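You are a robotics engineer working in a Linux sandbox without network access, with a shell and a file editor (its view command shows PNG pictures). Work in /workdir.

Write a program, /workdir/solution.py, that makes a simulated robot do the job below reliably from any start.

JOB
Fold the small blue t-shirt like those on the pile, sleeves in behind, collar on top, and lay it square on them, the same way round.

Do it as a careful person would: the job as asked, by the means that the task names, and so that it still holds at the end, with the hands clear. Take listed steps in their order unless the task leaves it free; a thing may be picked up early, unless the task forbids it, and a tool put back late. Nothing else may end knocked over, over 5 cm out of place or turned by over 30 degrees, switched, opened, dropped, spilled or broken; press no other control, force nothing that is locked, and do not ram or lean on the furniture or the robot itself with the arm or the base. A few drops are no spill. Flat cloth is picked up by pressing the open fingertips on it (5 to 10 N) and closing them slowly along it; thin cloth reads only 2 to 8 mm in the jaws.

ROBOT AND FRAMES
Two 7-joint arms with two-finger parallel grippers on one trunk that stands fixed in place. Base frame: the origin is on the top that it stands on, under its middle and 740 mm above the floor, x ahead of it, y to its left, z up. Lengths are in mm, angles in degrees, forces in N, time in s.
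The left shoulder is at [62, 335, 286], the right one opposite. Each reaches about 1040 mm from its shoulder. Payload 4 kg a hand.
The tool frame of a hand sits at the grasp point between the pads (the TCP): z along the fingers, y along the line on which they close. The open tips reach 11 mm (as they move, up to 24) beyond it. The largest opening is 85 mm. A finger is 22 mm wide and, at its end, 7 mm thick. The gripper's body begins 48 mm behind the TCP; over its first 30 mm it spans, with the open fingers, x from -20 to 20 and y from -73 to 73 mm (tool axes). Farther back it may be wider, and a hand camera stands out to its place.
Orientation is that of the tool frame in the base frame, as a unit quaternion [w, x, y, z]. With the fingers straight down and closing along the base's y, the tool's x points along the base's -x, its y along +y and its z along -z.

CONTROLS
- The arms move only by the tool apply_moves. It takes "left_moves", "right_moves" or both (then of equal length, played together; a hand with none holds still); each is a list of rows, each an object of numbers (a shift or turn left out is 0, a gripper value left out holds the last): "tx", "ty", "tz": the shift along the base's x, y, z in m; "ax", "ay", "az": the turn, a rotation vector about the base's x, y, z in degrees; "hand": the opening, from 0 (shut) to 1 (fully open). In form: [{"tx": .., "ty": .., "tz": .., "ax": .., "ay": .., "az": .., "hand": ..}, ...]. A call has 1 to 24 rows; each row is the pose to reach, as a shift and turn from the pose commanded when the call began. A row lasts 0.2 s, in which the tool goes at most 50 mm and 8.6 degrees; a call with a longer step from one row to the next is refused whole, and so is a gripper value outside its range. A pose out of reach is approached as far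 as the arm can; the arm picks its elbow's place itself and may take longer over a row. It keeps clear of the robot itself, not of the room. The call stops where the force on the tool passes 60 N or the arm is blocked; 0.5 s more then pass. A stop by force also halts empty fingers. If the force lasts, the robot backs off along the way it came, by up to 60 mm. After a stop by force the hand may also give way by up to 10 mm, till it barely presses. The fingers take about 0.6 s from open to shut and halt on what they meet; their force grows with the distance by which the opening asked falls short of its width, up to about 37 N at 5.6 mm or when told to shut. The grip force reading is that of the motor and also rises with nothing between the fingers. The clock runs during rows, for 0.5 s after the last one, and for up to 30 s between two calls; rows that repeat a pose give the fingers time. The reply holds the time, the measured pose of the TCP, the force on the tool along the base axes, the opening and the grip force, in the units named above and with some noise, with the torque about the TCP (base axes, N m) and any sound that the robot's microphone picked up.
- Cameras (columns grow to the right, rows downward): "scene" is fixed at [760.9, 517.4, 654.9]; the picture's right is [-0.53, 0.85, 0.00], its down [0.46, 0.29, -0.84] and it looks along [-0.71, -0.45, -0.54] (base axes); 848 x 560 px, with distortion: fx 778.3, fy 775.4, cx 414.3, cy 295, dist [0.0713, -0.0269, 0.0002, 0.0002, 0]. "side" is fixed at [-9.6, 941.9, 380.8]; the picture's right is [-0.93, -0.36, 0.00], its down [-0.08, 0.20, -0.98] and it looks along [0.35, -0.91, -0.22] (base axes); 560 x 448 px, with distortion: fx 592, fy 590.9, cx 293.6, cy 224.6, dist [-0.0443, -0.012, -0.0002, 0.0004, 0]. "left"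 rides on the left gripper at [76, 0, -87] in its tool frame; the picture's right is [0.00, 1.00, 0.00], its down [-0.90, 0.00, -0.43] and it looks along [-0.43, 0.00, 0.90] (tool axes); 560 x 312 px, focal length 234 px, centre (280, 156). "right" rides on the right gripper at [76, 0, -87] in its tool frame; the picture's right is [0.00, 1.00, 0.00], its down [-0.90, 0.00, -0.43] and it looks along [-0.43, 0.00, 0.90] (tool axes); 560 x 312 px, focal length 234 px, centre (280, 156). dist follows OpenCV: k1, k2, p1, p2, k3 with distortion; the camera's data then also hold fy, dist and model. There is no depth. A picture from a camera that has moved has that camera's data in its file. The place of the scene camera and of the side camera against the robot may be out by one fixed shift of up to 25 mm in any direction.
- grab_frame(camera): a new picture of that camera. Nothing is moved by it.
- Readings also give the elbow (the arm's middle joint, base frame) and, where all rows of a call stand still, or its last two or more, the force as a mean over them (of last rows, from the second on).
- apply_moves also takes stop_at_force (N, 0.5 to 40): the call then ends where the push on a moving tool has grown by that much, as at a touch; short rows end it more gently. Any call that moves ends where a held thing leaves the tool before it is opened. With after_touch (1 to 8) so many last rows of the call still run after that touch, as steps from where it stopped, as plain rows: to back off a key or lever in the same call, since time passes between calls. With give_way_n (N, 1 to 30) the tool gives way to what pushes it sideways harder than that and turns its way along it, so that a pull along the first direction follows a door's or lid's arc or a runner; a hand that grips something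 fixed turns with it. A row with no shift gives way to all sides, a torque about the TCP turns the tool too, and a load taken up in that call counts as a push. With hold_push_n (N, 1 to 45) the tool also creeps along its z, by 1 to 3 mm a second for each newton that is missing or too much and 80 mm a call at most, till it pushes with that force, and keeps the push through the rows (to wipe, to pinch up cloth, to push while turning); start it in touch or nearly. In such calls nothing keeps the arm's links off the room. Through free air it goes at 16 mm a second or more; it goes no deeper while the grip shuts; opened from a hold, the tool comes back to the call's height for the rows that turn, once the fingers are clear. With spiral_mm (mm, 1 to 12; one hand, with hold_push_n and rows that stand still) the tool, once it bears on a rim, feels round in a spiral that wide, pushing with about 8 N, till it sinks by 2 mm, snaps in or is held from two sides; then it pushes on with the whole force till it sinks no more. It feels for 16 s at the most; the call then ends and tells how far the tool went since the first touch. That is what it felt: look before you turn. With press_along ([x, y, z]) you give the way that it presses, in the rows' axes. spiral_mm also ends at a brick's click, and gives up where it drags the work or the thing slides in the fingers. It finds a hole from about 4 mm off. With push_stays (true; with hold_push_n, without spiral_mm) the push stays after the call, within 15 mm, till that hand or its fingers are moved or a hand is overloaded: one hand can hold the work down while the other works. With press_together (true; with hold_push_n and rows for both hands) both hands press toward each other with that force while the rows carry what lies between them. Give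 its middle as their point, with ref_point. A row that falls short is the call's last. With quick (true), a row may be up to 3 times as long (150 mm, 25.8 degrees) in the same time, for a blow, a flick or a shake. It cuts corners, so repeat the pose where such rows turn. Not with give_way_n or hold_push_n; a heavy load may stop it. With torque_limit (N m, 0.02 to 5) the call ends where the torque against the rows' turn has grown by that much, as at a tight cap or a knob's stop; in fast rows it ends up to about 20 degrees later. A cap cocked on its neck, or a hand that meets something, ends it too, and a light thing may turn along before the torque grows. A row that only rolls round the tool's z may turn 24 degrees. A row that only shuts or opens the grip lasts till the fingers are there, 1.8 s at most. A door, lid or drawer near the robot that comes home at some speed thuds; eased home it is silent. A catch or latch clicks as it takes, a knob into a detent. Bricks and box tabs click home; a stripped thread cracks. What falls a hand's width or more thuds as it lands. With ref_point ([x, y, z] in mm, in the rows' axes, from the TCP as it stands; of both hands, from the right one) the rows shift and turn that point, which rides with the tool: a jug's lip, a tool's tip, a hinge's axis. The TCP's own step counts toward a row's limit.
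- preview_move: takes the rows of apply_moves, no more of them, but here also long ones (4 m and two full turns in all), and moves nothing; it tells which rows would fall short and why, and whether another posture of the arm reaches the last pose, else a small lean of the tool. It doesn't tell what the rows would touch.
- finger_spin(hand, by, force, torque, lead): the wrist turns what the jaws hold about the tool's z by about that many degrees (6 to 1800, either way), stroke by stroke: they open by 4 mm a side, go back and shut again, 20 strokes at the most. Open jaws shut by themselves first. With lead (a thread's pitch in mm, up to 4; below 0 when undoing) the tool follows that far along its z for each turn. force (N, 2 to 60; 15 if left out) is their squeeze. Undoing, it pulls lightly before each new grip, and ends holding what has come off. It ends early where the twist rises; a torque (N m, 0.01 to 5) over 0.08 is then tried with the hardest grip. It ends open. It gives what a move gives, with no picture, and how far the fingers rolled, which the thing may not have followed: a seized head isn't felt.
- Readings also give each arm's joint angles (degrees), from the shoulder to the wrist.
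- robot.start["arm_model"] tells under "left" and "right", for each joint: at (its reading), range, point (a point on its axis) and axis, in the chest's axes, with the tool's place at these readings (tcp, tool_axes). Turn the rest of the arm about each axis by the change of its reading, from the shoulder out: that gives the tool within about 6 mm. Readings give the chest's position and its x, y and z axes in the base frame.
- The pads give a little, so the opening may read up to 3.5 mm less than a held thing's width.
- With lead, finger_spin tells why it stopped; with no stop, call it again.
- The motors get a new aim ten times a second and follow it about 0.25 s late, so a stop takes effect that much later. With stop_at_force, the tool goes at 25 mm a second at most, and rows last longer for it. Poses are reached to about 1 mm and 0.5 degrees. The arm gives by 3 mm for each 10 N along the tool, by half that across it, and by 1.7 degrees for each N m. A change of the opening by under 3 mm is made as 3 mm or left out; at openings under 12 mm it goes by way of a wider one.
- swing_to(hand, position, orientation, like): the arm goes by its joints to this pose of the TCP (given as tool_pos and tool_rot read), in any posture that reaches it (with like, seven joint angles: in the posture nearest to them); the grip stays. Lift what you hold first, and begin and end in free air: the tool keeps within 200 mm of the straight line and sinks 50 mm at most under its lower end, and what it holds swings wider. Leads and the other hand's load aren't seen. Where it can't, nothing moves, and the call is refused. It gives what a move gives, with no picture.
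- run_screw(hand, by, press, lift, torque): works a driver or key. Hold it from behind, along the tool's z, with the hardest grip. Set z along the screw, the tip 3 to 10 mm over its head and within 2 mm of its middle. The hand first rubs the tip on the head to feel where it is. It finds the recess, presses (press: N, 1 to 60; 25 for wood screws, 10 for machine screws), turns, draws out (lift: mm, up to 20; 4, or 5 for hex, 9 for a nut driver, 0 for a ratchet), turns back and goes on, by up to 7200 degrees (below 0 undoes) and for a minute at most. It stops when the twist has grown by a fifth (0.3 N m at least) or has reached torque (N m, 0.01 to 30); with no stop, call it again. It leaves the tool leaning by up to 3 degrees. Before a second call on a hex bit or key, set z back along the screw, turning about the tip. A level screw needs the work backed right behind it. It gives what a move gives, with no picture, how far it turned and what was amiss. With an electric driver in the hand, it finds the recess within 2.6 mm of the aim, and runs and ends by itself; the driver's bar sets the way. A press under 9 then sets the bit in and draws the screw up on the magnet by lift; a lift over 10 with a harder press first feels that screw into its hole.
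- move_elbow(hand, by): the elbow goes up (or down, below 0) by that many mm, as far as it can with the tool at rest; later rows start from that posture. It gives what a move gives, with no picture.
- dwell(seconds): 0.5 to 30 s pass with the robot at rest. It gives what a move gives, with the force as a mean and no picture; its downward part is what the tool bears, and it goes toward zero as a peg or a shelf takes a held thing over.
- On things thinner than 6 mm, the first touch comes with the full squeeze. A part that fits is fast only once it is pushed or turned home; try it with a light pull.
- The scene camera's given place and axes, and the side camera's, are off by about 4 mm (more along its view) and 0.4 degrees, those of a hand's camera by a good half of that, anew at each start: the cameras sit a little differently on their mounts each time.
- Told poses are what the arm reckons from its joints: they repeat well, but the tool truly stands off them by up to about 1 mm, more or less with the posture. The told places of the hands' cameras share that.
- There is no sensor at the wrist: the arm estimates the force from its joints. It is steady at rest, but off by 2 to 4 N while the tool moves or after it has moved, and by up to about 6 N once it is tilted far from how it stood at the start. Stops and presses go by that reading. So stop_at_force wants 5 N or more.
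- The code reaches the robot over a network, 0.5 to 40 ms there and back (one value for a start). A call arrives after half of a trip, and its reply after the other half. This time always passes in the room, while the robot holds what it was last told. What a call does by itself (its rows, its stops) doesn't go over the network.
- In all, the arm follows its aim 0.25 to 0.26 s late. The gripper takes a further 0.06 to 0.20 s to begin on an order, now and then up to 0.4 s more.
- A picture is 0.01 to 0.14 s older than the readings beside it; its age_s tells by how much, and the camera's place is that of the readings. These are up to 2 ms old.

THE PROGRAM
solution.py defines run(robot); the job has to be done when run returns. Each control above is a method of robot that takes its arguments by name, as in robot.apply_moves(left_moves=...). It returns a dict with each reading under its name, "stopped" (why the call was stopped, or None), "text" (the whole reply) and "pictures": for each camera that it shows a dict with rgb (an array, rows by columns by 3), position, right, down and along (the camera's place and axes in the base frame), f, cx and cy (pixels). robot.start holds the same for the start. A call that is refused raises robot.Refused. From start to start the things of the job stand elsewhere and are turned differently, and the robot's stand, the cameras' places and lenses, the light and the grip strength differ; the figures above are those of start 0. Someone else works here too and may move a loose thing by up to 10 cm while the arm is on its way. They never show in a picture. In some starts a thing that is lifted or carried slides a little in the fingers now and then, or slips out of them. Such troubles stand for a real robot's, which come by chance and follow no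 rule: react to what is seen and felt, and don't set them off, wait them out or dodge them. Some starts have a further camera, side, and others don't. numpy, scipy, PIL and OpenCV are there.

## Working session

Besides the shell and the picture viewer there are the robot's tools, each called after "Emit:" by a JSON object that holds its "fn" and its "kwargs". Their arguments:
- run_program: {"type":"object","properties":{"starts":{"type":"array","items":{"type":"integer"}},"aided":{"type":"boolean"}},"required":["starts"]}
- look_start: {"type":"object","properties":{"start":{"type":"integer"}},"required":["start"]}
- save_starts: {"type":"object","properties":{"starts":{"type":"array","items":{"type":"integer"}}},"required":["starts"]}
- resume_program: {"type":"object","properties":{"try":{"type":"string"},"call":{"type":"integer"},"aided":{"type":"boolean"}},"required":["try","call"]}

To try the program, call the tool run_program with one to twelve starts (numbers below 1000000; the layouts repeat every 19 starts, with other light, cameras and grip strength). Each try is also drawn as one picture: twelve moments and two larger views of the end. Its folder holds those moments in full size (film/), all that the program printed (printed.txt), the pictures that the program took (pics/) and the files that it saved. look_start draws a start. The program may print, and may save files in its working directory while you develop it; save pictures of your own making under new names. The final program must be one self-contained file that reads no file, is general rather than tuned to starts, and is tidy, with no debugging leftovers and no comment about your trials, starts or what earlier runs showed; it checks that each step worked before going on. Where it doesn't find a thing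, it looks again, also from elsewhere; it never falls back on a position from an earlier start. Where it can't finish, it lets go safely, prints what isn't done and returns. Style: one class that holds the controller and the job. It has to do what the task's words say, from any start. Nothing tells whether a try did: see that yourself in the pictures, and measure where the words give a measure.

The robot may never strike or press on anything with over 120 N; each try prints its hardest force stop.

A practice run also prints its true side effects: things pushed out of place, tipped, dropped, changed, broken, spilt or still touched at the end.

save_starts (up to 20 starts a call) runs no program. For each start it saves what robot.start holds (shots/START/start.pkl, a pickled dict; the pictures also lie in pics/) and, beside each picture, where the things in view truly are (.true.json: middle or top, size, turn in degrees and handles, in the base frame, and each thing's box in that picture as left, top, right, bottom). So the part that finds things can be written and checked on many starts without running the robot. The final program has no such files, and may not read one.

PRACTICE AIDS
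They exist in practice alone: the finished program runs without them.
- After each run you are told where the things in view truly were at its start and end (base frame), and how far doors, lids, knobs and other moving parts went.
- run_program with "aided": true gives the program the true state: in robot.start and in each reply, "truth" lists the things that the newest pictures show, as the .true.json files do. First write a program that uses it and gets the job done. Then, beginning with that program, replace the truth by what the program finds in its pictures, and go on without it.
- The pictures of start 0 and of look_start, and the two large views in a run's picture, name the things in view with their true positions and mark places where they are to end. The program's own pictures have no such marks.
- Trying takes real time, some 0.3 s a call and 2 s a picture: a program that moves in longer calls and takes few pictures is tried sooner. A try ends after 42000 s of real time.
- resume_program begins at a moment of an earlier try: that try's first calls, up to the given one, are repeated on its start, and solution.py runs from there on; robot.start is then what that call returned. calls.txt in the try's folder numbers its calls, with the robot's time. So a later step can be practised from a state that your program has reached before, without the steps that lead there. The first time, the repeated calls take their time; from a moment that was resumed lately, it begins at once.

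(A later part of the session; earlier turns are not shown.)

View /workdir/pics/m.png

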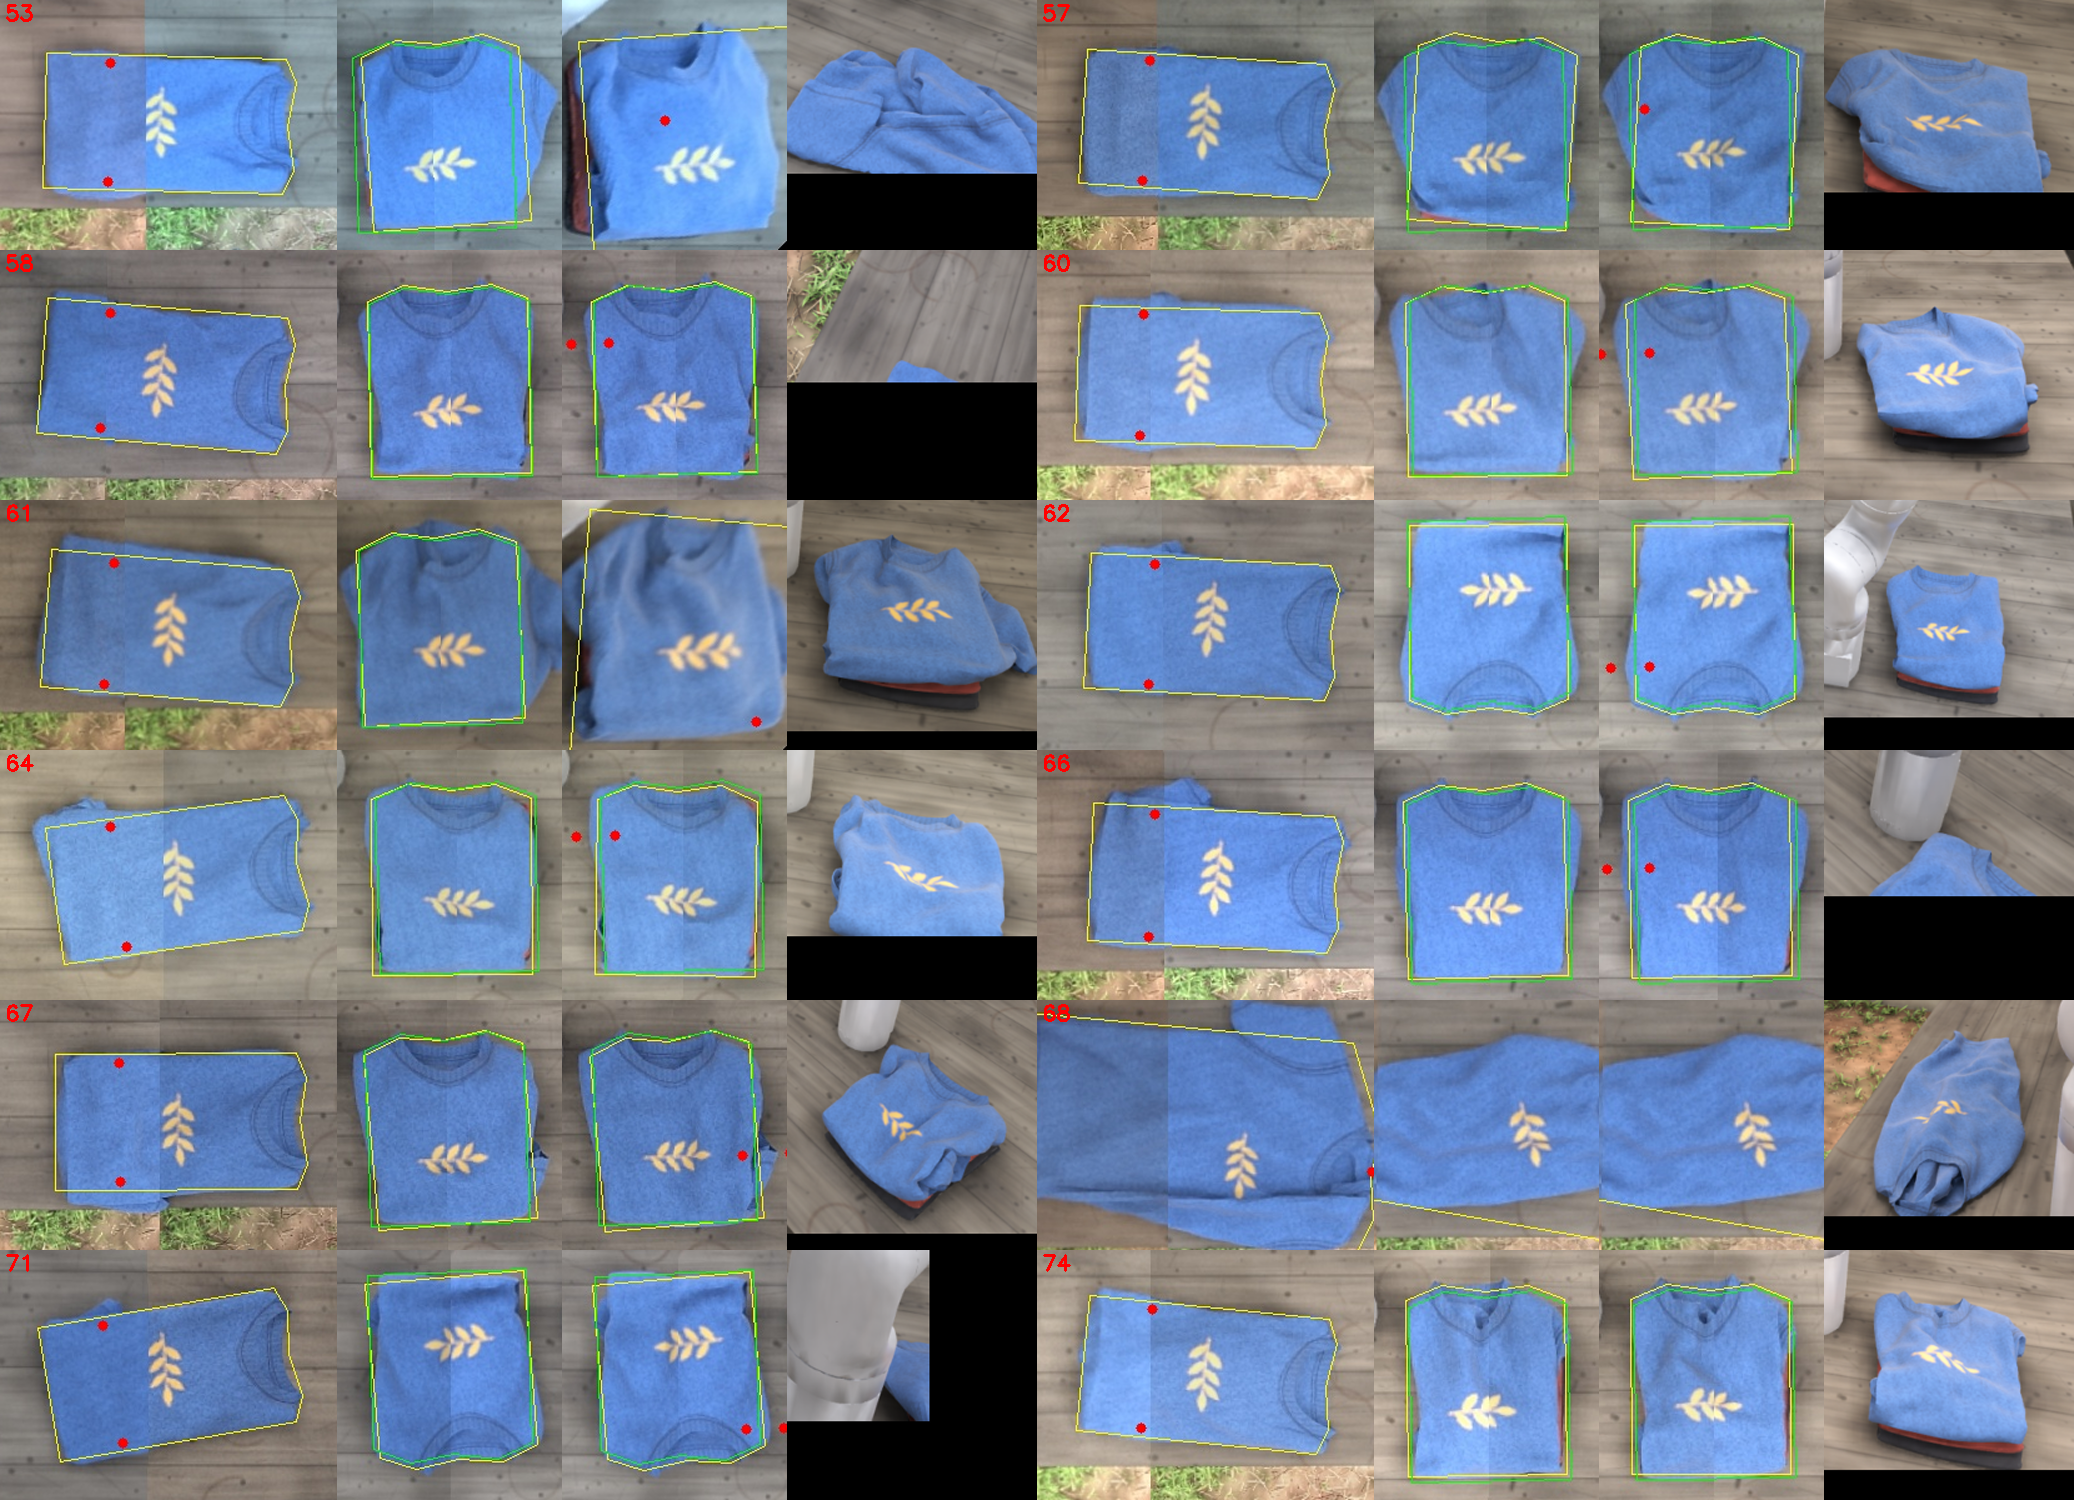

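```bash
cd /workdir/dev; wc -l src/*.py; cat src/1_head.py src/7_pile.py src/9_job.py
```

```text
   92 src/1_head.py
  253 src/2_arms.py
  163 src/3_see.py
  151 src/4_carry.py
  194 src/5_spread.py
   66 src/6_fold.py
  176 src/7_pile.py
   44 src/9_job.py
 1139 total
"""Folds the blue t-shirt and lays it on the pile of folded ones.

The shirt is lifted and laid out till it lies flat and face up. Its sides, with their sleeves, and its
hem are tucked in behind, and the last fold is made as it is carried to the pile. Every step is planned
from new pictures of the hand cameras and checked in the next ones; a poor fold is begun anew.

Lengths are in mm, angles in degrees. A hand's pose is a vector of seven numbers: the place of its
shut fingertips (x, y, z), the heading on which its camera stands out, the lean of its fingers
toward x and y, and its opening. A pair holds the poses of the left and the right hand.
"""
import contextlib
import itertools
import builtins, time, traceback  # dev

import cv2
import numpy as np
from scipy import ndimage
from scipy.optimize import least_squares
from scipy.spatial.distance import cdist
from scipy.spatial.transform import Rotation

# The robot.
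HANDS = ('left', 'right')
SIDES = (1, -1)
SHOULDERS = np.array([[60., 330, 286], [60, -330, 286]])
UPPER_ARM, FOREARM, WRIST_TO_TIP, TCP_TO_TIP = 421, 314, 334, 24
HAND_BALLS = np.array([  # x, y, z from the fingertips, radius, growth of y with the opening
    [0, 6, -20, 13, .5], [0, -6, -20, 13, -.5], [0, 25, -79, 24, .25], [0, -25, -79, 24, -.25],
    [0, 0, -134, 44, 0], [-38, 0, -129, 26, 0], [76, 0, -111, 24, 0], [48, 0, -170, 36, 0],
    [0, 0, -195, 42, 0], [0, 0, -260, 45, 0], [0, 0, -334, 55, 0]])
RADII = np.r_[HAND_BALLS[:, 3], 48, 48, 48, 60, 52, 52, 52, 52]
MAST = (([0, 0, 0], [0, 0, 40], 52), ([-75, 0, 80], [45, 0, 80], 40), ([0, 0, 100], [-190, 0, 800], 22))
VIEW = np.array([[225., 130, 310, 0, 16, 0, 85], [225, -130, 310, 0, 16, 0, 85]])
PARK = np.array([[300., 430, 330, 0, 5, 0, 85], [300, -430, 330, 0, 5, 0, 85]])
ELBOW_LIMIT, FRONT_LIMIT = -185, 510  # the least x of an elbow, and the greatest of any part of an arm
MOST_CARRIES = 60
UNUSABLE = 60  # the cost from which a pose is not used

# The map of the table, and the part of it that the hands work on.
MAP_ORIGIN, MAP_SHAPE, MAP_STEP = np.array([-240., -800]), (380, 800), 2.
NEAR_X, FAR_X = -80, 388
PILE_X = 115  # the least x of a pile that both hands can reach over

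# The shirt: across from its middle, and along from its hem.
HALF_WIDTH, LENGTH, ARMPIT, MOTIF = 157, 437, 240, 279
BODY = np.array([[-157., 0], [157, 0], [157, 391], [52, 434], [0, 426], [-52, 434], [-157, 391]])
PRINT_DEPTH = 9  # how far the motif of a folded shirt lies under its highest place


def log(*a):  # dev
    with open('log.txt', 'a') as f: builtins.print(*[np.round(x).astype(int).tolist() if isinstance(x, np.ndarray) else round(float(x), 2) if isinstance(x, (float, np.floating)) else x for x in a], file=f)  # dev
def unit(angle):
    return np.stack([np.cos(np.radians(angle)), np.sin(np.radians(angle))], -1)


def heading(vector):
    return np.degrees(np.arctan2(vector[..., 1], vector[..., 0]))


def wrap(angle):
    return (angle + 180) % 360 - 180


def norm(vector):
    return np.linalg.norm(vector, axis=-1)


def placed(points, frame):
    """Points given across and along a frame (x, y, heading), on the table."""
    return frame[:2] + np.asarray(points) @ unit(frame[2] - np.array([90, 0]))


def within(places, frame):
    """Places on the table, across and along a frame."""
    return (places - frame[:2]) @ unit(frame[2] - np.array([90, 0])).T


class ShirtFolder:
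    def __init__(self, robot):
        self.robot = robot
        self.reading = robot.start
        self.pair = np.array([self.measured(k) for k in (0, 1)])
        self.grid = np.stack(np.indices(MAP_SHAPE), -1) * MAP_STEP + MAP_ORIGIN
        self.pictures = []
        self.casts = np.ones((2, 3), np.float32)
        self.cloth = self.depth = self.motif = None
        self.pile = self.pile_home = self.pile_height = self.width = self.length = None
        self.released = None
        self.carries = self.misses = 0
        self.chance = np.random.default_rng(0)
        self.t0 = time.time(); self.shots = 0; self.marks = []  # dev

    # ------------------------------------------------------------------ the pile

    def view_pile(self, middle):
        """Two pictures from above the pile, taken by the nearer hand."""
        k, pictures = int(middle[1] < 0), []
        for aside in (-60, 60):
            goal = PARK.copy()
            goal[k] = np.r_[middle + [5, SIDES[k] * aside], 330, VIEW[k, 3:]]
            self.travel(goal)
            pictures.append(self.picture(k))
        return pictures

    def map_pile(self, pictures, height):
        """Maps the pile's top shirt and the motif on it."""
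        red = self.mosaic(pictures, 'red', self.grid, height)
        top = ndimage.binary_fill_holes(self.patch(red, .18, .12))
        return top, ndimage.binary_erosion(top, iterations=5) & (red < .15)

    def level(self, pictures, place):
        """The height at which two pictures agree best on what lies round a place."""
        def agreement(height):
            shades = [self.sample(picture, 'shade', places, height) for picture in pictures]
            first, second = ((shade - ndimage.gaussian_filter(shade, 5)).ravel() for shade in shades)
            return first @ second / (norm(first) * norm(second) + 1e-9)

        places = place + np.stack(np.indices((80, 70)), -1) * 2. - [80, 70]
        return max(range(150), key=agreement)

    def pile_sightings(self):
        """Rough places of the pile: where it last was, then where views of both ends of the table show it."""
        if self.pile is not None:
            yield self.pile[:2]
        for x, y, z in ((220, 500, 360), (120, 600, 420), (330, 400, 460)):
            self.travel(np.array([[x, side * y, z, 0, 0, 0, 85.] for side in SIDES]))
            top = self.map_pile([self.picture(k) for k in (0, 1)], 40)[0]
            if top.any():
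                yield self.grid[top].mean(0)

    def find_pile(self):
        """Measures the pile: the frame of its middle, which points to its collar, its size and its height."""
        for place in self.pile_sightings():
            pictures = self.view_pile(place)
            height = self.level(pictures, place)
            top, motif = self.map_pile(pictures, height - 4)
            if motif.sum() < 40:
                continue
            edge = self.outline(top)
            middle, _, angle = cv2.minAreaRect(edge.astype(np.float32))
            angle += 90 * np.round(wrap(heading(middle - self.grid[motif].mean(0)) - angle) / 90)
            width, length = np.ptp(within(edge, np.r_[middle, angle]), axis=0) + [7, 10]
            log('PILE', np.array(middle), angle, height, width, length)  # dev
            if 150 < width < 240 and 190 < length < 280 and 5 < height < 145:
                self.pile, self.pile_height, self.width, self.length = np.r_[middle, angle], height + PRINT_DEPTH, width, length
                return
        raise RuntimeError('the pile is not to be seen')

    def push_pile(self, place):
        """Pushes the pile lengthwise to a place, with the open fingers."""
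        k, way = int(self.pile[1] < 0), within(place, self.pile)[1]
        behind, path = self.pile[2] + 180 * (way > 0), np.array([PARK] * 5)
        out = heading(self.pile[:2] + self.length / 2 * unit(behind) - SHOULDERS[k, :2])
        for pair, (gap, z) in zip(path, ((45, 160), (45, 5), (11 - abs(way), 5), (45 - abs(way), 8), (45 - abs(way), 160))):
            spot = self.pile[:2] + (self.length / 2 + gap) * unit(behind)
            pair[k] = np.r_[spot, z - 14, out + wrap(behind - out), (gap / 6 - 12) * unit(behind), 85]
            pair[k] = self.touching(self.leaned(pair)[1][k], z)
        self.travel(self.changed(path[0], [k], up=140))
        if not (self.go(path[:1]) and self.go(path[1:3], 20) and self.go(path[3:], 45)):
            self.let_go()
        self.pile = np.r_[placed([0, way], self.pile), self.pile[2]]

    def fetch_pile(self):
        """Measures the pile anew, and pushes it forward where it stands too far back for both hands."""
        for _ in range(3):
            self.find_pile()
            if self.pile[0] > PILE_X:
                return
            if self.pile_home is None:
                self.pile_home = self.pile[:2]
            self.push_pile(np.array([PILE_X + 35, self.pile[1]]))
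        raise RuntimeError('the pile is out of reach')

    def put_pile_back(self):
        """Returns a pile that was pushed forward to its own place."""
        if self.pile_home is None:
            return
        self.push_pile(self.pile_home)
        pictures = self.view_pile(self.pile_home)
        self.map_cloth(pictures, self.pile_height)
        top = (self.cloth | self.map_pile(pictures, self.pile_height)[0]) & (self.off_pile(self.grid) < 100)
        log('BACK', self.grid[top].mean(0), self.pile_home)  # dev
        if not top.any() or norm(self.grid[top].mean(0) - self.pile_home) > 40:
            raise RuntimeError('the pile is not back in its place')

    def lay_on_pile(self, frame):
        """Lifts the shirt at its last fold, so that the hem's part falls in behind, and lays it on the pile, collar first."""
        self.fetch_pile()
        line, hang, top = LENGTH - self.length + 4, self.length - 33, self.pile_height
        places = self.span(*placed([[side * (23 - self.width / 2), line] for side in SIDES], frame), 13)
        middle, angle, distance = places.mean(0), heading(places[0] - places[1]), norm(places[0] - places[1]) + 6
        end, high = angle + wrap(self.pile[2] - frame[2]), top + hang + 40
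        routes = []
        for short in (0, 5, 10, 16, 24, 40, 120, 140):
            def over(along):
                return placed([0, self.length / 2 - 16 - along], self.pile) + short * np.sign(unit(self.pile[2])[0]) * unit(self.pile[2])

            keys = [[*middle + along * unit(frame[2]), z, angle] for along, z in ((0, 0), (20, 14), (60, 110), (100, 200), (100, high))]
            keys += [[290, np.clip(self.pile[1], -120, 120), high, angle], [290, np.clip(self.pile[1], -250, 250), high, end],
                     [max(over(0)[0], 270), over(0)[1], high, end], [*over(2), high, end], [*over(2), high - 5, end]]
            keys += [[*over(along), top + z, end] for along, z in
                     ((2, hang + 15), (15, hang - 22), (hang / 2 - 14, hang / 2 - 8), (hang - 68, 38), (hang - 10, 26))]
            routes.append((short, self.swept(*[key + [distance] for key in keys])))
        grips = [(place, frame[2], (-8, 8)) for place in places]
        return self.carry(grips, routes, 16, 40, 1 - 1.5 * min(self.misses, 2), 45)

    def see_on_pile(self):
        """The shirt's outline, across and along the pile; None unless it lies face up and covers the pile."""
        self.map_cloth(self.view_pile(self.pile[:2]), self.pile_height + 12)
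        self.snap(self.pile_height + 12)  # dev
        if not self.face_up() or self.map_pile(self.pictures, self.pile_height)[0].sum() * MAP_STEP ** 2 > 8000:
            return None
        return within(self.outline(self.cloth), self.pile)

    def neat(self, outline):
        """Tells whether the shirt on the pile is flat and square, with the pile's size and edges, and centred."""
        size = np.array([self.width, self.length])
        shape = self.trimmed(-self.width / 2, self.width / 2, LENGTH - self.length) - [0, LENGTH - self.length / 2]
        frame = self.fit(self.edge(shape), self.pile, [15])
        misfit = self.misfit(self.edge(shape), frame)
        beyond = np.array([outline.max(0), -outline.min(0)]) - size / 2
        motif = self.grid[self.motif].mean(0)
        self.mark(placed(shape, frame), (0, 255, 255), line=True); self.mark(placed(shape, self.pile), (0, 255, 0), line=True); log('ONPILE', within(frame[:2], self.pile), wrap(frame[2] - self.pile[2]), 'size', beyond.sum(0), 'beyond', beyond.ravel(), 'misfit', np.r_[misfit.min(), misfit.max()], 'motif', within(motif, frame), 'thick', self.level(self.pictures, motif) + PRINT_DEPTH - self.pile_height)  # dev
        return (abs(beyond.sum(0)).max() < 20 and -18 < beyond.min() and beyond.max() < 14 and
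                -24 < misfit.min() and misfit.max() < 13 and abs(wrap(frame[2] - self.pile[2])) < 7 and
                abs(within(motif, frame)[0]) < 20 and self.level(self.pictures, motif) + PRINT_DEPTH - self.pile_height < 54)

    def pat(self):
        """Presses the shirt gently down on the pile, place by place."""
        k, path = int(self.pile[1] < 0), []
        for spot in itertools.product((35, -25, -85), (-35, 35)):
            options = [(pose[None], np.zeros(1)) for pose in PARK]
            options[k] = self.pinches((placed(spot[::-1], self.pile), 0, (0, 0)), 0, 45, self.pile_height + 13)
            cost, pair = self.choose(options)
            if cost < UNUSABLE:
                path += [self.changed(pair, [k], up=up) for up in (55, 0, 0, 55)]
        if path:
            self.travel(self.changed(path[0], [k], up=80))
            if not self.go(path + [self.changed(path[-1], [k], up=80)], 40):
                self.let_go()

    def push_in(self, spot):
        """Pushes a bulge at the shirt's side in over the pile, with the shut fingers. Tells whether it was in reach."""
        side, height = np.sign(spot[0]), self.pile_height + 6
        start, end = placed([[spot[0] + side * 17, spot[1]], [side * (self.width / 2 - 16), spot[1]]], self.pile)
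        route = [[[*end + back * (start - end), height + up]] for back, up in ((0, 0), (0, 0), (.8, 0), (.8, 120))]
        for _, hands, first, path in self.plans([(start, heading(end - start), (-20, 20))], [(0, route)], 0, height, None):
            hover = self.leaned(self.changed(first, hands, up=115))[1]
            if self.clear(self.way(self.pair, hover) + [first] + path):
                log('OP push', hands, first[hands[0]]); self.mark([start, end])  # dev
                self.travel(hover)
                return self.go([first] + path, 25) or self.let_go()
        return False

    def square_up(self):
        """Pats the shirt flat on the pile and pushes in what bulges out at its sides. Tells whether it lies neat then."""
        for step in range(6):
            outline = self.see_on_pile()
            if outline is not None: log('  off', 0, self.neat(outline))  # dev
            if outline is None or self.off_pile(placed(outline, self.pile)).max() > 40:
                return False
            bulge = outline[np.argmax(abs(outline[:, 0]))]
            if step == 0:
                self.pat()
            elif step == 5 or abs(bulge[0]) < self.width / 2 + 9 or not any(
                    self.push_in(bulge + [0, along]) for along in (0, 20, -20, 45, -45)):
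                return self.neat(outline)

    # ------------------------------------------------------------------ the job

    def fold_onto_pile(self):
        if self.pile is None:
            for k in (0, 1):
                if abs(self.read(k, 'joint angles')[2]) > 60:
                    self.swing(k, self.pair[k] + [0, 0, 30, 0, 0, 0, 0])
            self.find_pile()
        while True:
            laid = self.fold(self.spread())
            if laid and self.square_up():
                return
            if laid and self.carries > MOST_CARRIES - 18:
                print('Not done: the shirt lies on the pile, but not neatly.')
                return
            print('The fold did not come out neatly: beginning again.')

    def empty_hands(self):
        if self.holding() or self.pair[:, 2].min() < 100:
            self.let_go()

    def attempt(self, step):
        """Runs a step. Tells whether it got to its end, and prints why if it did not."""
        try:
            step()
        except (RuntimeError, self.robot.Refused) as trouble:
            print(f'Not done: {trouble}.')
            log(traceback.format_exc())  # dev
            return False
        except Exception: log(traceback.format_exc()); print(traceback.format_exc()[-300:]); return False  # dev
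        return True

    def work(self):
        for _ in range(4):
            ended = self.attempt(self.fold_onto_pile)
            self.attempt(self.empty_hands)
            if ended or self.carries >= MOST_CARRIES:
                break
        self.attempt(self.put_pile_back)
        self.attempt(lambda: self.travel(VIEW))


def run(robot):
    ShirtFolder(robot).work()
```

```bash
cd /workdir/dev; cat src/2_arms.py src/6_fold.py
```

```text
    # ------------------------------------------------------------------ the arms' geometry

    @staticmethod
    def rotation(pose):
        lean = np.stack([pose[..., 5], -pose[..., 4], 0 * pose[..., 4]], -1)
        down = 180 * np.concatenate([unit(pose[..., 3] / 2), 0 * pose[..., :1]], -1)
        return Rotation.from_rotvec(lean, degrees=True) * Rotation.from_rotvec(down, degrees=True)

    def tool_point(self, pose):
        return pose[:3] - self.rotation(pose).apply([0, 0, TCP_TO_TIP])

    def read(self, k, name):
        return np.array(self.reading[f'{HANDS[k]}_{name}'], float)

    def measured(self, k):
        axes = Rotation.from_quat(np.roll(self.read(k, 'tool_rot'), -1)).as_matrix()
        tip = self.read(k, 'tool_pos') + TCP_TO_TIP * axes[:, 2]
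        lean = np.degrees(np.arccos(np.clip(-axes[2, 2], -1, 1))) * unit(heading(axes[:, 2]))
        camera = heading(Rotation.from_rotvec([-lean[1], lean[0], 0], degrees=True).apply(axes[:, 0]))
        rough = heading(tip - SHOULDERS[k]) - SIDES[k] * self.read(k, 'joint angles')[6]
        return np.r_[tip, rough + wrap(camera - rough), lean, self.read(k, 'width')]

    def arm(self, k, poses):
        """For each pose, with the elbow up: the balls that cover the arm, and how far its joints are overstrained."""
        axes = self.rotation(poses).as_matrix()
        fingers = axes[:, :, 2]
        wrist = poses[:, :3] - WRIST_TO_TIP * fingers
        span = wrist - SHOULDERS[k]
        radius, reach, out = norm(span[:, :2]), norm(span), unit(heading(span))
        rise = np.arctan2(span[:, 2], radius) + np.arccos(
            np.clip((reach ** 2 + UPPER_ARM ** 2 - FOREARM ** 2) / (2 * reach * UPPER_ARM), -1, 1))
        elbow = SHOULDERS[k] + UPPER_ARM * np.c_[out * np.cos(rise)[:, None], np.sin(rise)]
        fore = (wrist - elbow) / norm(wrist - elbow)[:, None]
        in_tool = np.einsum('ni,nij->nj', fore, axes)
        bend = np.degrees(np.arccos(np.clip(in_tool[:, 2], -1, 1)))
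        flex = np.degrees(np.arcsin(np.clip((np.cross(fore, fingers)[:, :2] * unit(heading(span) + 90)).sum(1), -1, 1)))
        rough = poses[:, 3] - heading(span)
        roll = rough + wrap(heading(in_tool) - rough)
        strain = np.maximum(0, [254 - reach, reach - 712, 70 - radius, 4 * (bend - 110), 4 * (10 - flex),
                                4 * (abs(roll) - 160), 4 * (abs(heading(span)) - 150)]).sum(0)
        local = HAND_BALLS[:, :3] + poses[:, 6, None, None] * np.outer(HAND_BALLS[:, 4], [0, 1, 0])
        links = [wrist + (elbow - wrist) * t for t in (.25, .5, .75, 1)]
        links += [elbow + (SHOULDERS[k] - elbow) * t for t in (.2, .4, .6, .8)]
        hand = poses[:, None, :3] + np.einsum('nij,nmj->nmi', axes, local)
        return np.concatenate([hand, np.stack(links, 1)], 1), strain

    @staticmethod
    def room(k, balls):
        """The least distance of an arm from the mast, the arms' feet, the table and the wall."""
        def gaps(start, end, radius):
            start, way = np.array(start, float), np.subtract(end, start)
            along = np.clip((balls - start) @ way / (way @ way), 0, 1)
            return norm(balls - start - along[..., None] * way) - radius - RADII

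        found = [gaps(*part).min(1) for part in MAST]
        for j, top in enumerate(SHOULDERS):
            count = len(HAND_BALLS) if j == k else len(RADII)
            found.append(gaps(top * [1, 1, 0], top, 50)[:, :count].min(1))
            found.append(gaps(top - [0, 0, 10], top, 72)[:, :count].min(1))
        found.append((balls[:, 4:, 2] - RADII[4:]).min(1))
        found.append((FRONT_LIMIT - balls[..., 0] - RADII).min(1))
        found.append((balls[..., 0] - RADII + 280).min(1))
        return np.min(found, 0)

    @staticmethod
    def crowding(gap):
        return (np.maximum(0, 22 - gap) / 7) ** 2 + 10 * np.maximum(0, 5 - gap)

    def choose(self, options):
        """Picks the cheapest pair from each hand's (poses, costs). Returns its cost and the pair."""
        kept = []
        for k, (poses, costs) in enumerate(options):
            balls, strain = self.arm(k, poses)
            costs = costs + 6 * strain + self.crowding(self.room(k, balls))
            order = np.argsort(costs)
            order = np.r_[order[:20], order[20:120:4]]
            kept.append((poses[order], costs[order], balls[order]))
        for count in (1, None):
            (left, left_costs, left_balls), (right, right_costs, right_balls) = ([a[:count] for a in b] for b in kept)
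            gap = cdist(left_balls.reshape(-1, 3), right_balls.reshape(-1, 3)).reshape(len(left), -1, len(right), len(RADII))
            between = self.crowding(((gap - RADII).min(3) - RADII[:, None]).min(1))
            if not between.any():
                break
        crossed = abs(wrap(heading(left[0] - right[0]) - 90)) > 115
        total = left_costs[:, None] + right_costs + between + UNUSABLE * crossed
        i, j = np.unravel_index(np.argmin(total), total.shape)
        return total[i, j], np.array([left[i], right[j]])

    def leaned(self, pair):
        """The pair with the fingers leaned as little away from the wish as reach and room allow, and its cost."""
        changes = np.array(list(itertools.product(range(-45, 46, 5), repeat=2)), float)
        costs = (norm(changes) / 20) ** 2
        return self.choose([(pose + np.pad(changes, ((0, 0), (4, 1))), costs) for pose in pair])

    def way(self, start, goal):
        """Pairs that lead through free air from start to goal, with each hand round the other hand and its arm's foot."""
        change = goal - start
        count = int(max(norm(change[:, :3]).max() / 110, abs(change[:, 3]).max() / 44)) + 1
        apart = min(norm(pair[0, :2] - pair[1, :2]) for pair in (start, goal))
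        path = []
        for step in range(1, count):
            pair = start + change * step / count
            between = pair[0, :2] - pair[1, :2]
            pair[:, :2] += np.outer(SIDES, between) * max(0, min(apart, 300) / norm(between) - 1) / 2
            beside = np.maximum(0, 170 ** 2 - (pair[:, 1] - SHOULDERS[::-1, 1]) ** 2)
            pair[:, 0] = np.where(beside > 0, np.maximum(pair[:, 0], SHOULDERS[:, 0] + np.sqrt(beside)), pair[:, 0])
            path.append(self.leaned(pair)[1])
        return path + [goal]

    # ------------------------------------------------------------------ moving

    def encode(self, path):
        """The rows of a path, for the hands that move in it."""
        moves = {}
        for k, start in enumerate(self.pair):
            if all(np.allclose(pair[k], start) for pair in path):
                continue
            rows, opening = [], start[6]
            for pair in path:
                shift = (self.tool_point(pair[k]) - self.tool_point(start)) / 1000
                turn = (self.rotation(pair[k]) * self.rotation(start).inv()).as_rotvec(degrees=True)
                rows.append(dict(zip(('tx', 'ty', 'tz', 'ax', 'ay', 'az'), np.r_[shift, turn].tolist())))
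                if pair[k, 6] != opening:
                    opening = pair[k, 6]
                    rows[-1]['hand'] = float(np.clip(opening / 85, 0, 1))
            moves[HANDS[k] + '_moves'] = rows
        return moves

    def in_rows(self, path, stride):
        rows, at = [], self.pair
        for goal in path:
            change = goal - at
            count = int(max(norm(change[:, :3]).max() / stride, norm(change[:, 3:6]).max() / 22)) + 1
            rows += [np.c_[(at + change * step / count)[:, :6], goal[:, 6]] for step in range(1, count + 1)]
            at = goal
        return rows

    def clear(self, path):
        """Tells whether the arms keep clear of each other and of the room along a path."""
        rows = np.array(self.in_rows(path, 25))
        left, right = (self.arm(k, rows[:, k])[0] for k in (0, 1))
        between = norm(left[:, :, None] - right[:, None]) - RADII - RADII[:, None]
        log('   gaps', between.min(), self.room(0, left).min(), self.room(1, right).min())  # dev
        return min(between.min(), self.room(0, left).min(), self.room(1, right).min()) > 0

    def reachable(self, path):
        """Tells whether the arms' joints can follow a path."""
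        picked = [path[i] for i in np.unique(np.linspace(0, len(path) - 1, 24).round().astype(int))]
        try:
            text = self.robot.preview_move(**self.encode(picked))['text']
        except self.robot.Refused:
            log('   preview refused', traceback.format_exc()[-200:])  # dev
            return False
        if 'short' in text: log('   preview', len(picked), text[:260])  # dev
        return 'short' not in text

    def bearing(self, k, poses):
        """The heading of the wrist from the shoulder."""
        return heading(poses[..., :3] - self.rotation(poses).apply([0, 0, WRIST_TO_TIP]) - SHOULDERS[k])

    def astray(self, k):
        """How far an elbow has wandered from its highest place, along x, y and z."""
        return self.read(k, 'elbow') - self.arm(k, self.pair[[k]])[0][0, len(HAND_BALLS) + 3]

    def raise_elbow(self, k):
        """Brings up an elbow that has wandered back or down."""
        ahead, _, up = self.astray(k)
        if ahead < -50 and self.read(k, 'elbow')[0] < ELBOW_LIMIT + 110 or up < -100:
            with contextlib.suppress(self.robot.Refused):
                self.reading = self.robot.move_elbow(hand=HANDS[k], by=150)
                self.report('elbow')  # dev

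    def safe_rows(self, rows):
        """How many of the rows can be played before an elbow could have wandered too far back."""
        counts = []
        for k, poses in enumerate(np.swapaxes([self.pair] + rows, 0, 1)):
            drift = np.cumsum(3 * abs(wrap(np.diff(self.bearing(k, poses)))) + norm(np.diff(poses[:, 3:6], axis=0)) / 2)
            if drift[-1] > max(self.read(k, 'elbow')[0] - ELBOW_LIMIT, 30) and poses[0, 2] > 30:
                self.raise_elbow(k)
            counts.append(np.sum(drift < max(self.read(k, 'elbow')[0] - ELBOW_LIMIT, 90)))
        return max(1, min(counts))

    def go(self, path, stride=100.):
        """Plays a path at stride mm a row. Tells whether the hands got to its end."""
        rows = self.in_rows(path, stride)
        while rows:
            count = self.safe_rows(rows[:24])
            part, rows = rows[:count], rows[count:]
            moves = self.encode(part)
            if not moves:
                continue
            steps = np.diff([self.pair] + part, axis=0)
            quick = norm(steps[..., :3]).max() > 45 or norm(steps[..., 3:6]).max() > 7.5
            self.reading = self.robot.apply_moves(**moves, **({'quick': True} if quick else {}))
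            self.pair = part[-1].copy()
            self.report(len(part))  # dev
            arrived = not self.reading['stopped']
            for k in (0, 1):
                pose = self.measured(k)
                off = norm(pose[:3] - self.pair[k, :3]) > 14 or norm(pose[3:6] - self.pair[k, 3:6]) > 6
                if off or self.reading['stopped'] or f'{HANDS[k]} hand out of reach' in self.reading['text']:
                    self.pair[k, :6] = pose[:6]
                    self.pair[k, 6] = pose[6] if self.reading['stopped'] or pose[6] > 12 else 0
                arrived = arrived and not off
            if not arrived:
                return False
        return True

    def report(self, n):  # dev
        r = self.reading; log(f"  [{r['clock']:.1f}] rows {n} real {time.time() - self.t0:.0f}", r['stopped'] or '')  # dev
        for k in (0, 1): log('     ', HANDS[k][0], self.pair[k], 'err', (self.measured(k) - self.pair[k])[:4], 'F', self.read(k, 'wrist_force'), 'w', r[HANDS[k] + '_width'], 'q', self.read(k, 'joint angles'), 'el', self.read(k, 'elbow'))  # dev
        for l in r['text'].split('\n'):  # dev
            if l and not l.startswith(('left_', 'right_', 'chest', 'clock', 'stopped', 'hardest', 'stops so')) and 'joints allow' not in l and n != 'elbow': log('     !', l[:250])  # dev
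    def swing(self, k, pose):
        """Takes an arm to a pose by its joints, into the posture with the elbow up. Tells whether there was a way."""
        out = self.bearing(k, pose)
        like = np.array([-SIDES[k] * out, -10, 0, 110, 0, 65, -SIDES[k] * (pose[3] - out)])
        for _ in range(2):
            self.raise_elbow(k)
        try:
            self.reading = self.robot.swing_to(hand=HANDS[k], position=self.tool_point(pose).tolist(), like=like.tolist(),
                                               orientation=np.roll(self.rotation(pose).as_quat(), 1).tolist())
        except self.robot.Refused:
            log('   swing refused', k, pose, traceback.format_exc()[-50:].strip())  # dev
            return False
        self.pair[k] = self.measured(k)
        self.report('swing')  # dev
        return True

    def better_swung(self, k, pose):
        """Tells whether the way to a pose turns an arm far round its shoulder, with room for the arc."""
        ends = np.array([self.pair[k], pose])
        arc, spans = np.linspace(*ends, 12), ends[:, :2] - SHOULDERS[k, :2]
        arc[:, :2] = SHOULDERS[k, :2] + np.linspace(*norm(spans), 12)[:, None] * unit(np.linspace(*heading(spans), 12))
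        twist = self.read(k, 'joint angles')[2] + SIDES[k] * np.diff(self.bearing(k, ends))[0] / 2
        return abs(twist) > 30 and (self.arm(k, arc)[0][..., 0] + RADII).max() < FRONT_LIMIT - 40

    def travel(self, goal):
        """Takes the empty hands to a pair in free air, and untwists an arm whose elbow has wandered."""
        near = self.way(self.pair, goal)[-2:][0] if norm(goal[0, :3] - goal[1, :3]) < 240 else goal
        for k in (0, 1, 0):
            if norm(self.pair[k, :3] - near[k, :3]) > 50 and self.better_swung(k, near[k]):
                self.swing(k, near[k])
        if not self.go(self.way(self.pair, goal)):
            for k in np.argsort(-self.pair[:, 1] * SIDES):
                self.swing(k, PARK[k])
            self.go(self.way(self.pair, goal))
        for k in (0, 1):
            if abs(self.read(k, 'joint angles')[2]) > 45 or norm(self.astray(k)) > 170:
                self.swing(k, goal[k] + [0, 0, 30, 0, 0, 0, 0])
        if not self.go([goal]):
            raise RuntimeError('the arms do not get where they should')

    # ------------------------------------------------------------------ folding

    @staticmethod
    def trimmed(low, high, start=0.):
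        """The outline of the shirt's body between two lines along it, from a line across it up to the collar."""
        shape = np.clip(BODY, [low, start], [high, LENGTH])
        shape[2:, 1] = np.interp(shape[2:, 0], *BODY[:1:-1].T)
        return shape

    def lying_as(self, shape, angle, slack=1.):
        """The shirt's frame if it lies face up in that shape, roughly along a heading; else None."""
        def sleeveless(across, along):
            return (abs(across) < 130) | (along < ARMPIT - 30)

        frame, edge = self.locate(shape, angle, sleeveless), self.edge(shape, sleeveless)
        folded = np.isin(edge[:, 0], shape[:2, 0]) & (abs(edge[:, 0]) < HALF_WIDTH) | (edge[:, 1] == shape[0, 1]) & (shape[0, 1] > 0)
        wrong = abs(self.misfit(edge, frame)) / np.where(folded, 16, 11) / slack
        motif = within(self.grid[self.motif].mean(0), frame) - [0, MOTIF] if self.face_up() else np.full(2, np.inf)
        self.mark(placed(shape, frame), (0, 255, 255), line=True); log('  lying', frame, 'wrong', np.percentile(wrong, 90), wrong.max(), 'motif', np.clip(motif, -999, 999), self.misfit(edge, frame)[::4] if np.median(wrong) < .5 else '')  # dev
        return frame if np.percentile(wrong, 90) < 1 and wrong.max() < 1.8 and norm(motif) < 18 * slack else None

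    def tuck_under(self, places, outward, flap, pull):
        """Pinches up a ridge at both ends of a fold line, lifts it till the flap beyond it hangs free, and lays
        the shirt down again over that flap, drawn outward by pull."""
        opening = 32
        taut = places + np.outer(SIDES, 4 * unit(heading(places[0] - places[1])))
        keys = [(-opening / 2 - 4, 14), (-.45 * flap, .5 * flap), (-.92 * flap, flap + 8), (-.72 * flap, flap - 8),
                (-.45 * flap, .55 * flap), (-22, 40), (pull, 8)]
        route = [np.c_[taut + shift * unit(outward), [z, z]] for shift, z in keys]
        grips = [(place, outward + 180, (-8, 8)) for place in places]
        return self.workable(places).all() and self.carry(grips, [(0, route)], opening, opening, -min(self.misses, 2), 35)

    def tuck_side(self, frame, side):
        """Folds one side in behind, with its sleeve."""
        places = self.span(*placed([[side * (self.width / 2 - 22), -30], [side * (self.width / 2 - 32), LENGTH + 30]], frame), 9)
        outward = frame[2] - 90 * side
        return self.tuck_under(places, outward, 150, FAR_X - 3 - places[:, 0].max() if unit(outward)[0] > 0 else 21)

    def tuck_hem(self, frame):
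        """Folds the hem in behind, so far that the pinch for the last fold will hold it too."""
        line = (LENGTH - self.length) / 2 + 32
        return self.tuck_under(self.span(*placed([[-self.width, line], [self.width, line]], frame), 12), frame[2] + 180, line + 2, 10)

    def fold(self, frame):
        """Folds the flat shirt and lays it on the pile. Tells whether all steps worked."""
        half, outer = self.width / 2 - 14, 1 if unit(frame[2])[1] > 0 else -1
        shapes = [BODY, self.trimmed(*sorted((outer * half, -outer * HALF_WIDTH))), self.trimmed(-half, half),
                  self.trimmed(-half, half, (LENGTH - self.length) / 2 + 30)]
        steps = [lambda: self.tuck_side(frame, outer), lambda: self.tuck_side(frame, -outer),
                 lambda: self.tuck_hem(frame), lambda: self.lay_on_pile(frame)]
        stage = 0
        for _ in range(len(steps) + 3):
            done = steps[stage]()
            self.mark([], text=f'fold{stage}'); log('OP fold', stage, done)  # dev
            if done and stage == len(steps) - 1:
                return True
            self.look(8)
            for stage in range(min(stage + 1, len(steps) - 1), stage - 1, -1):
                found = self.lying_as(shapes[stage], frame[2], 1.4)
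                if found is not None:
                    frame = found
                    break
            else:
                return False
        return False
```

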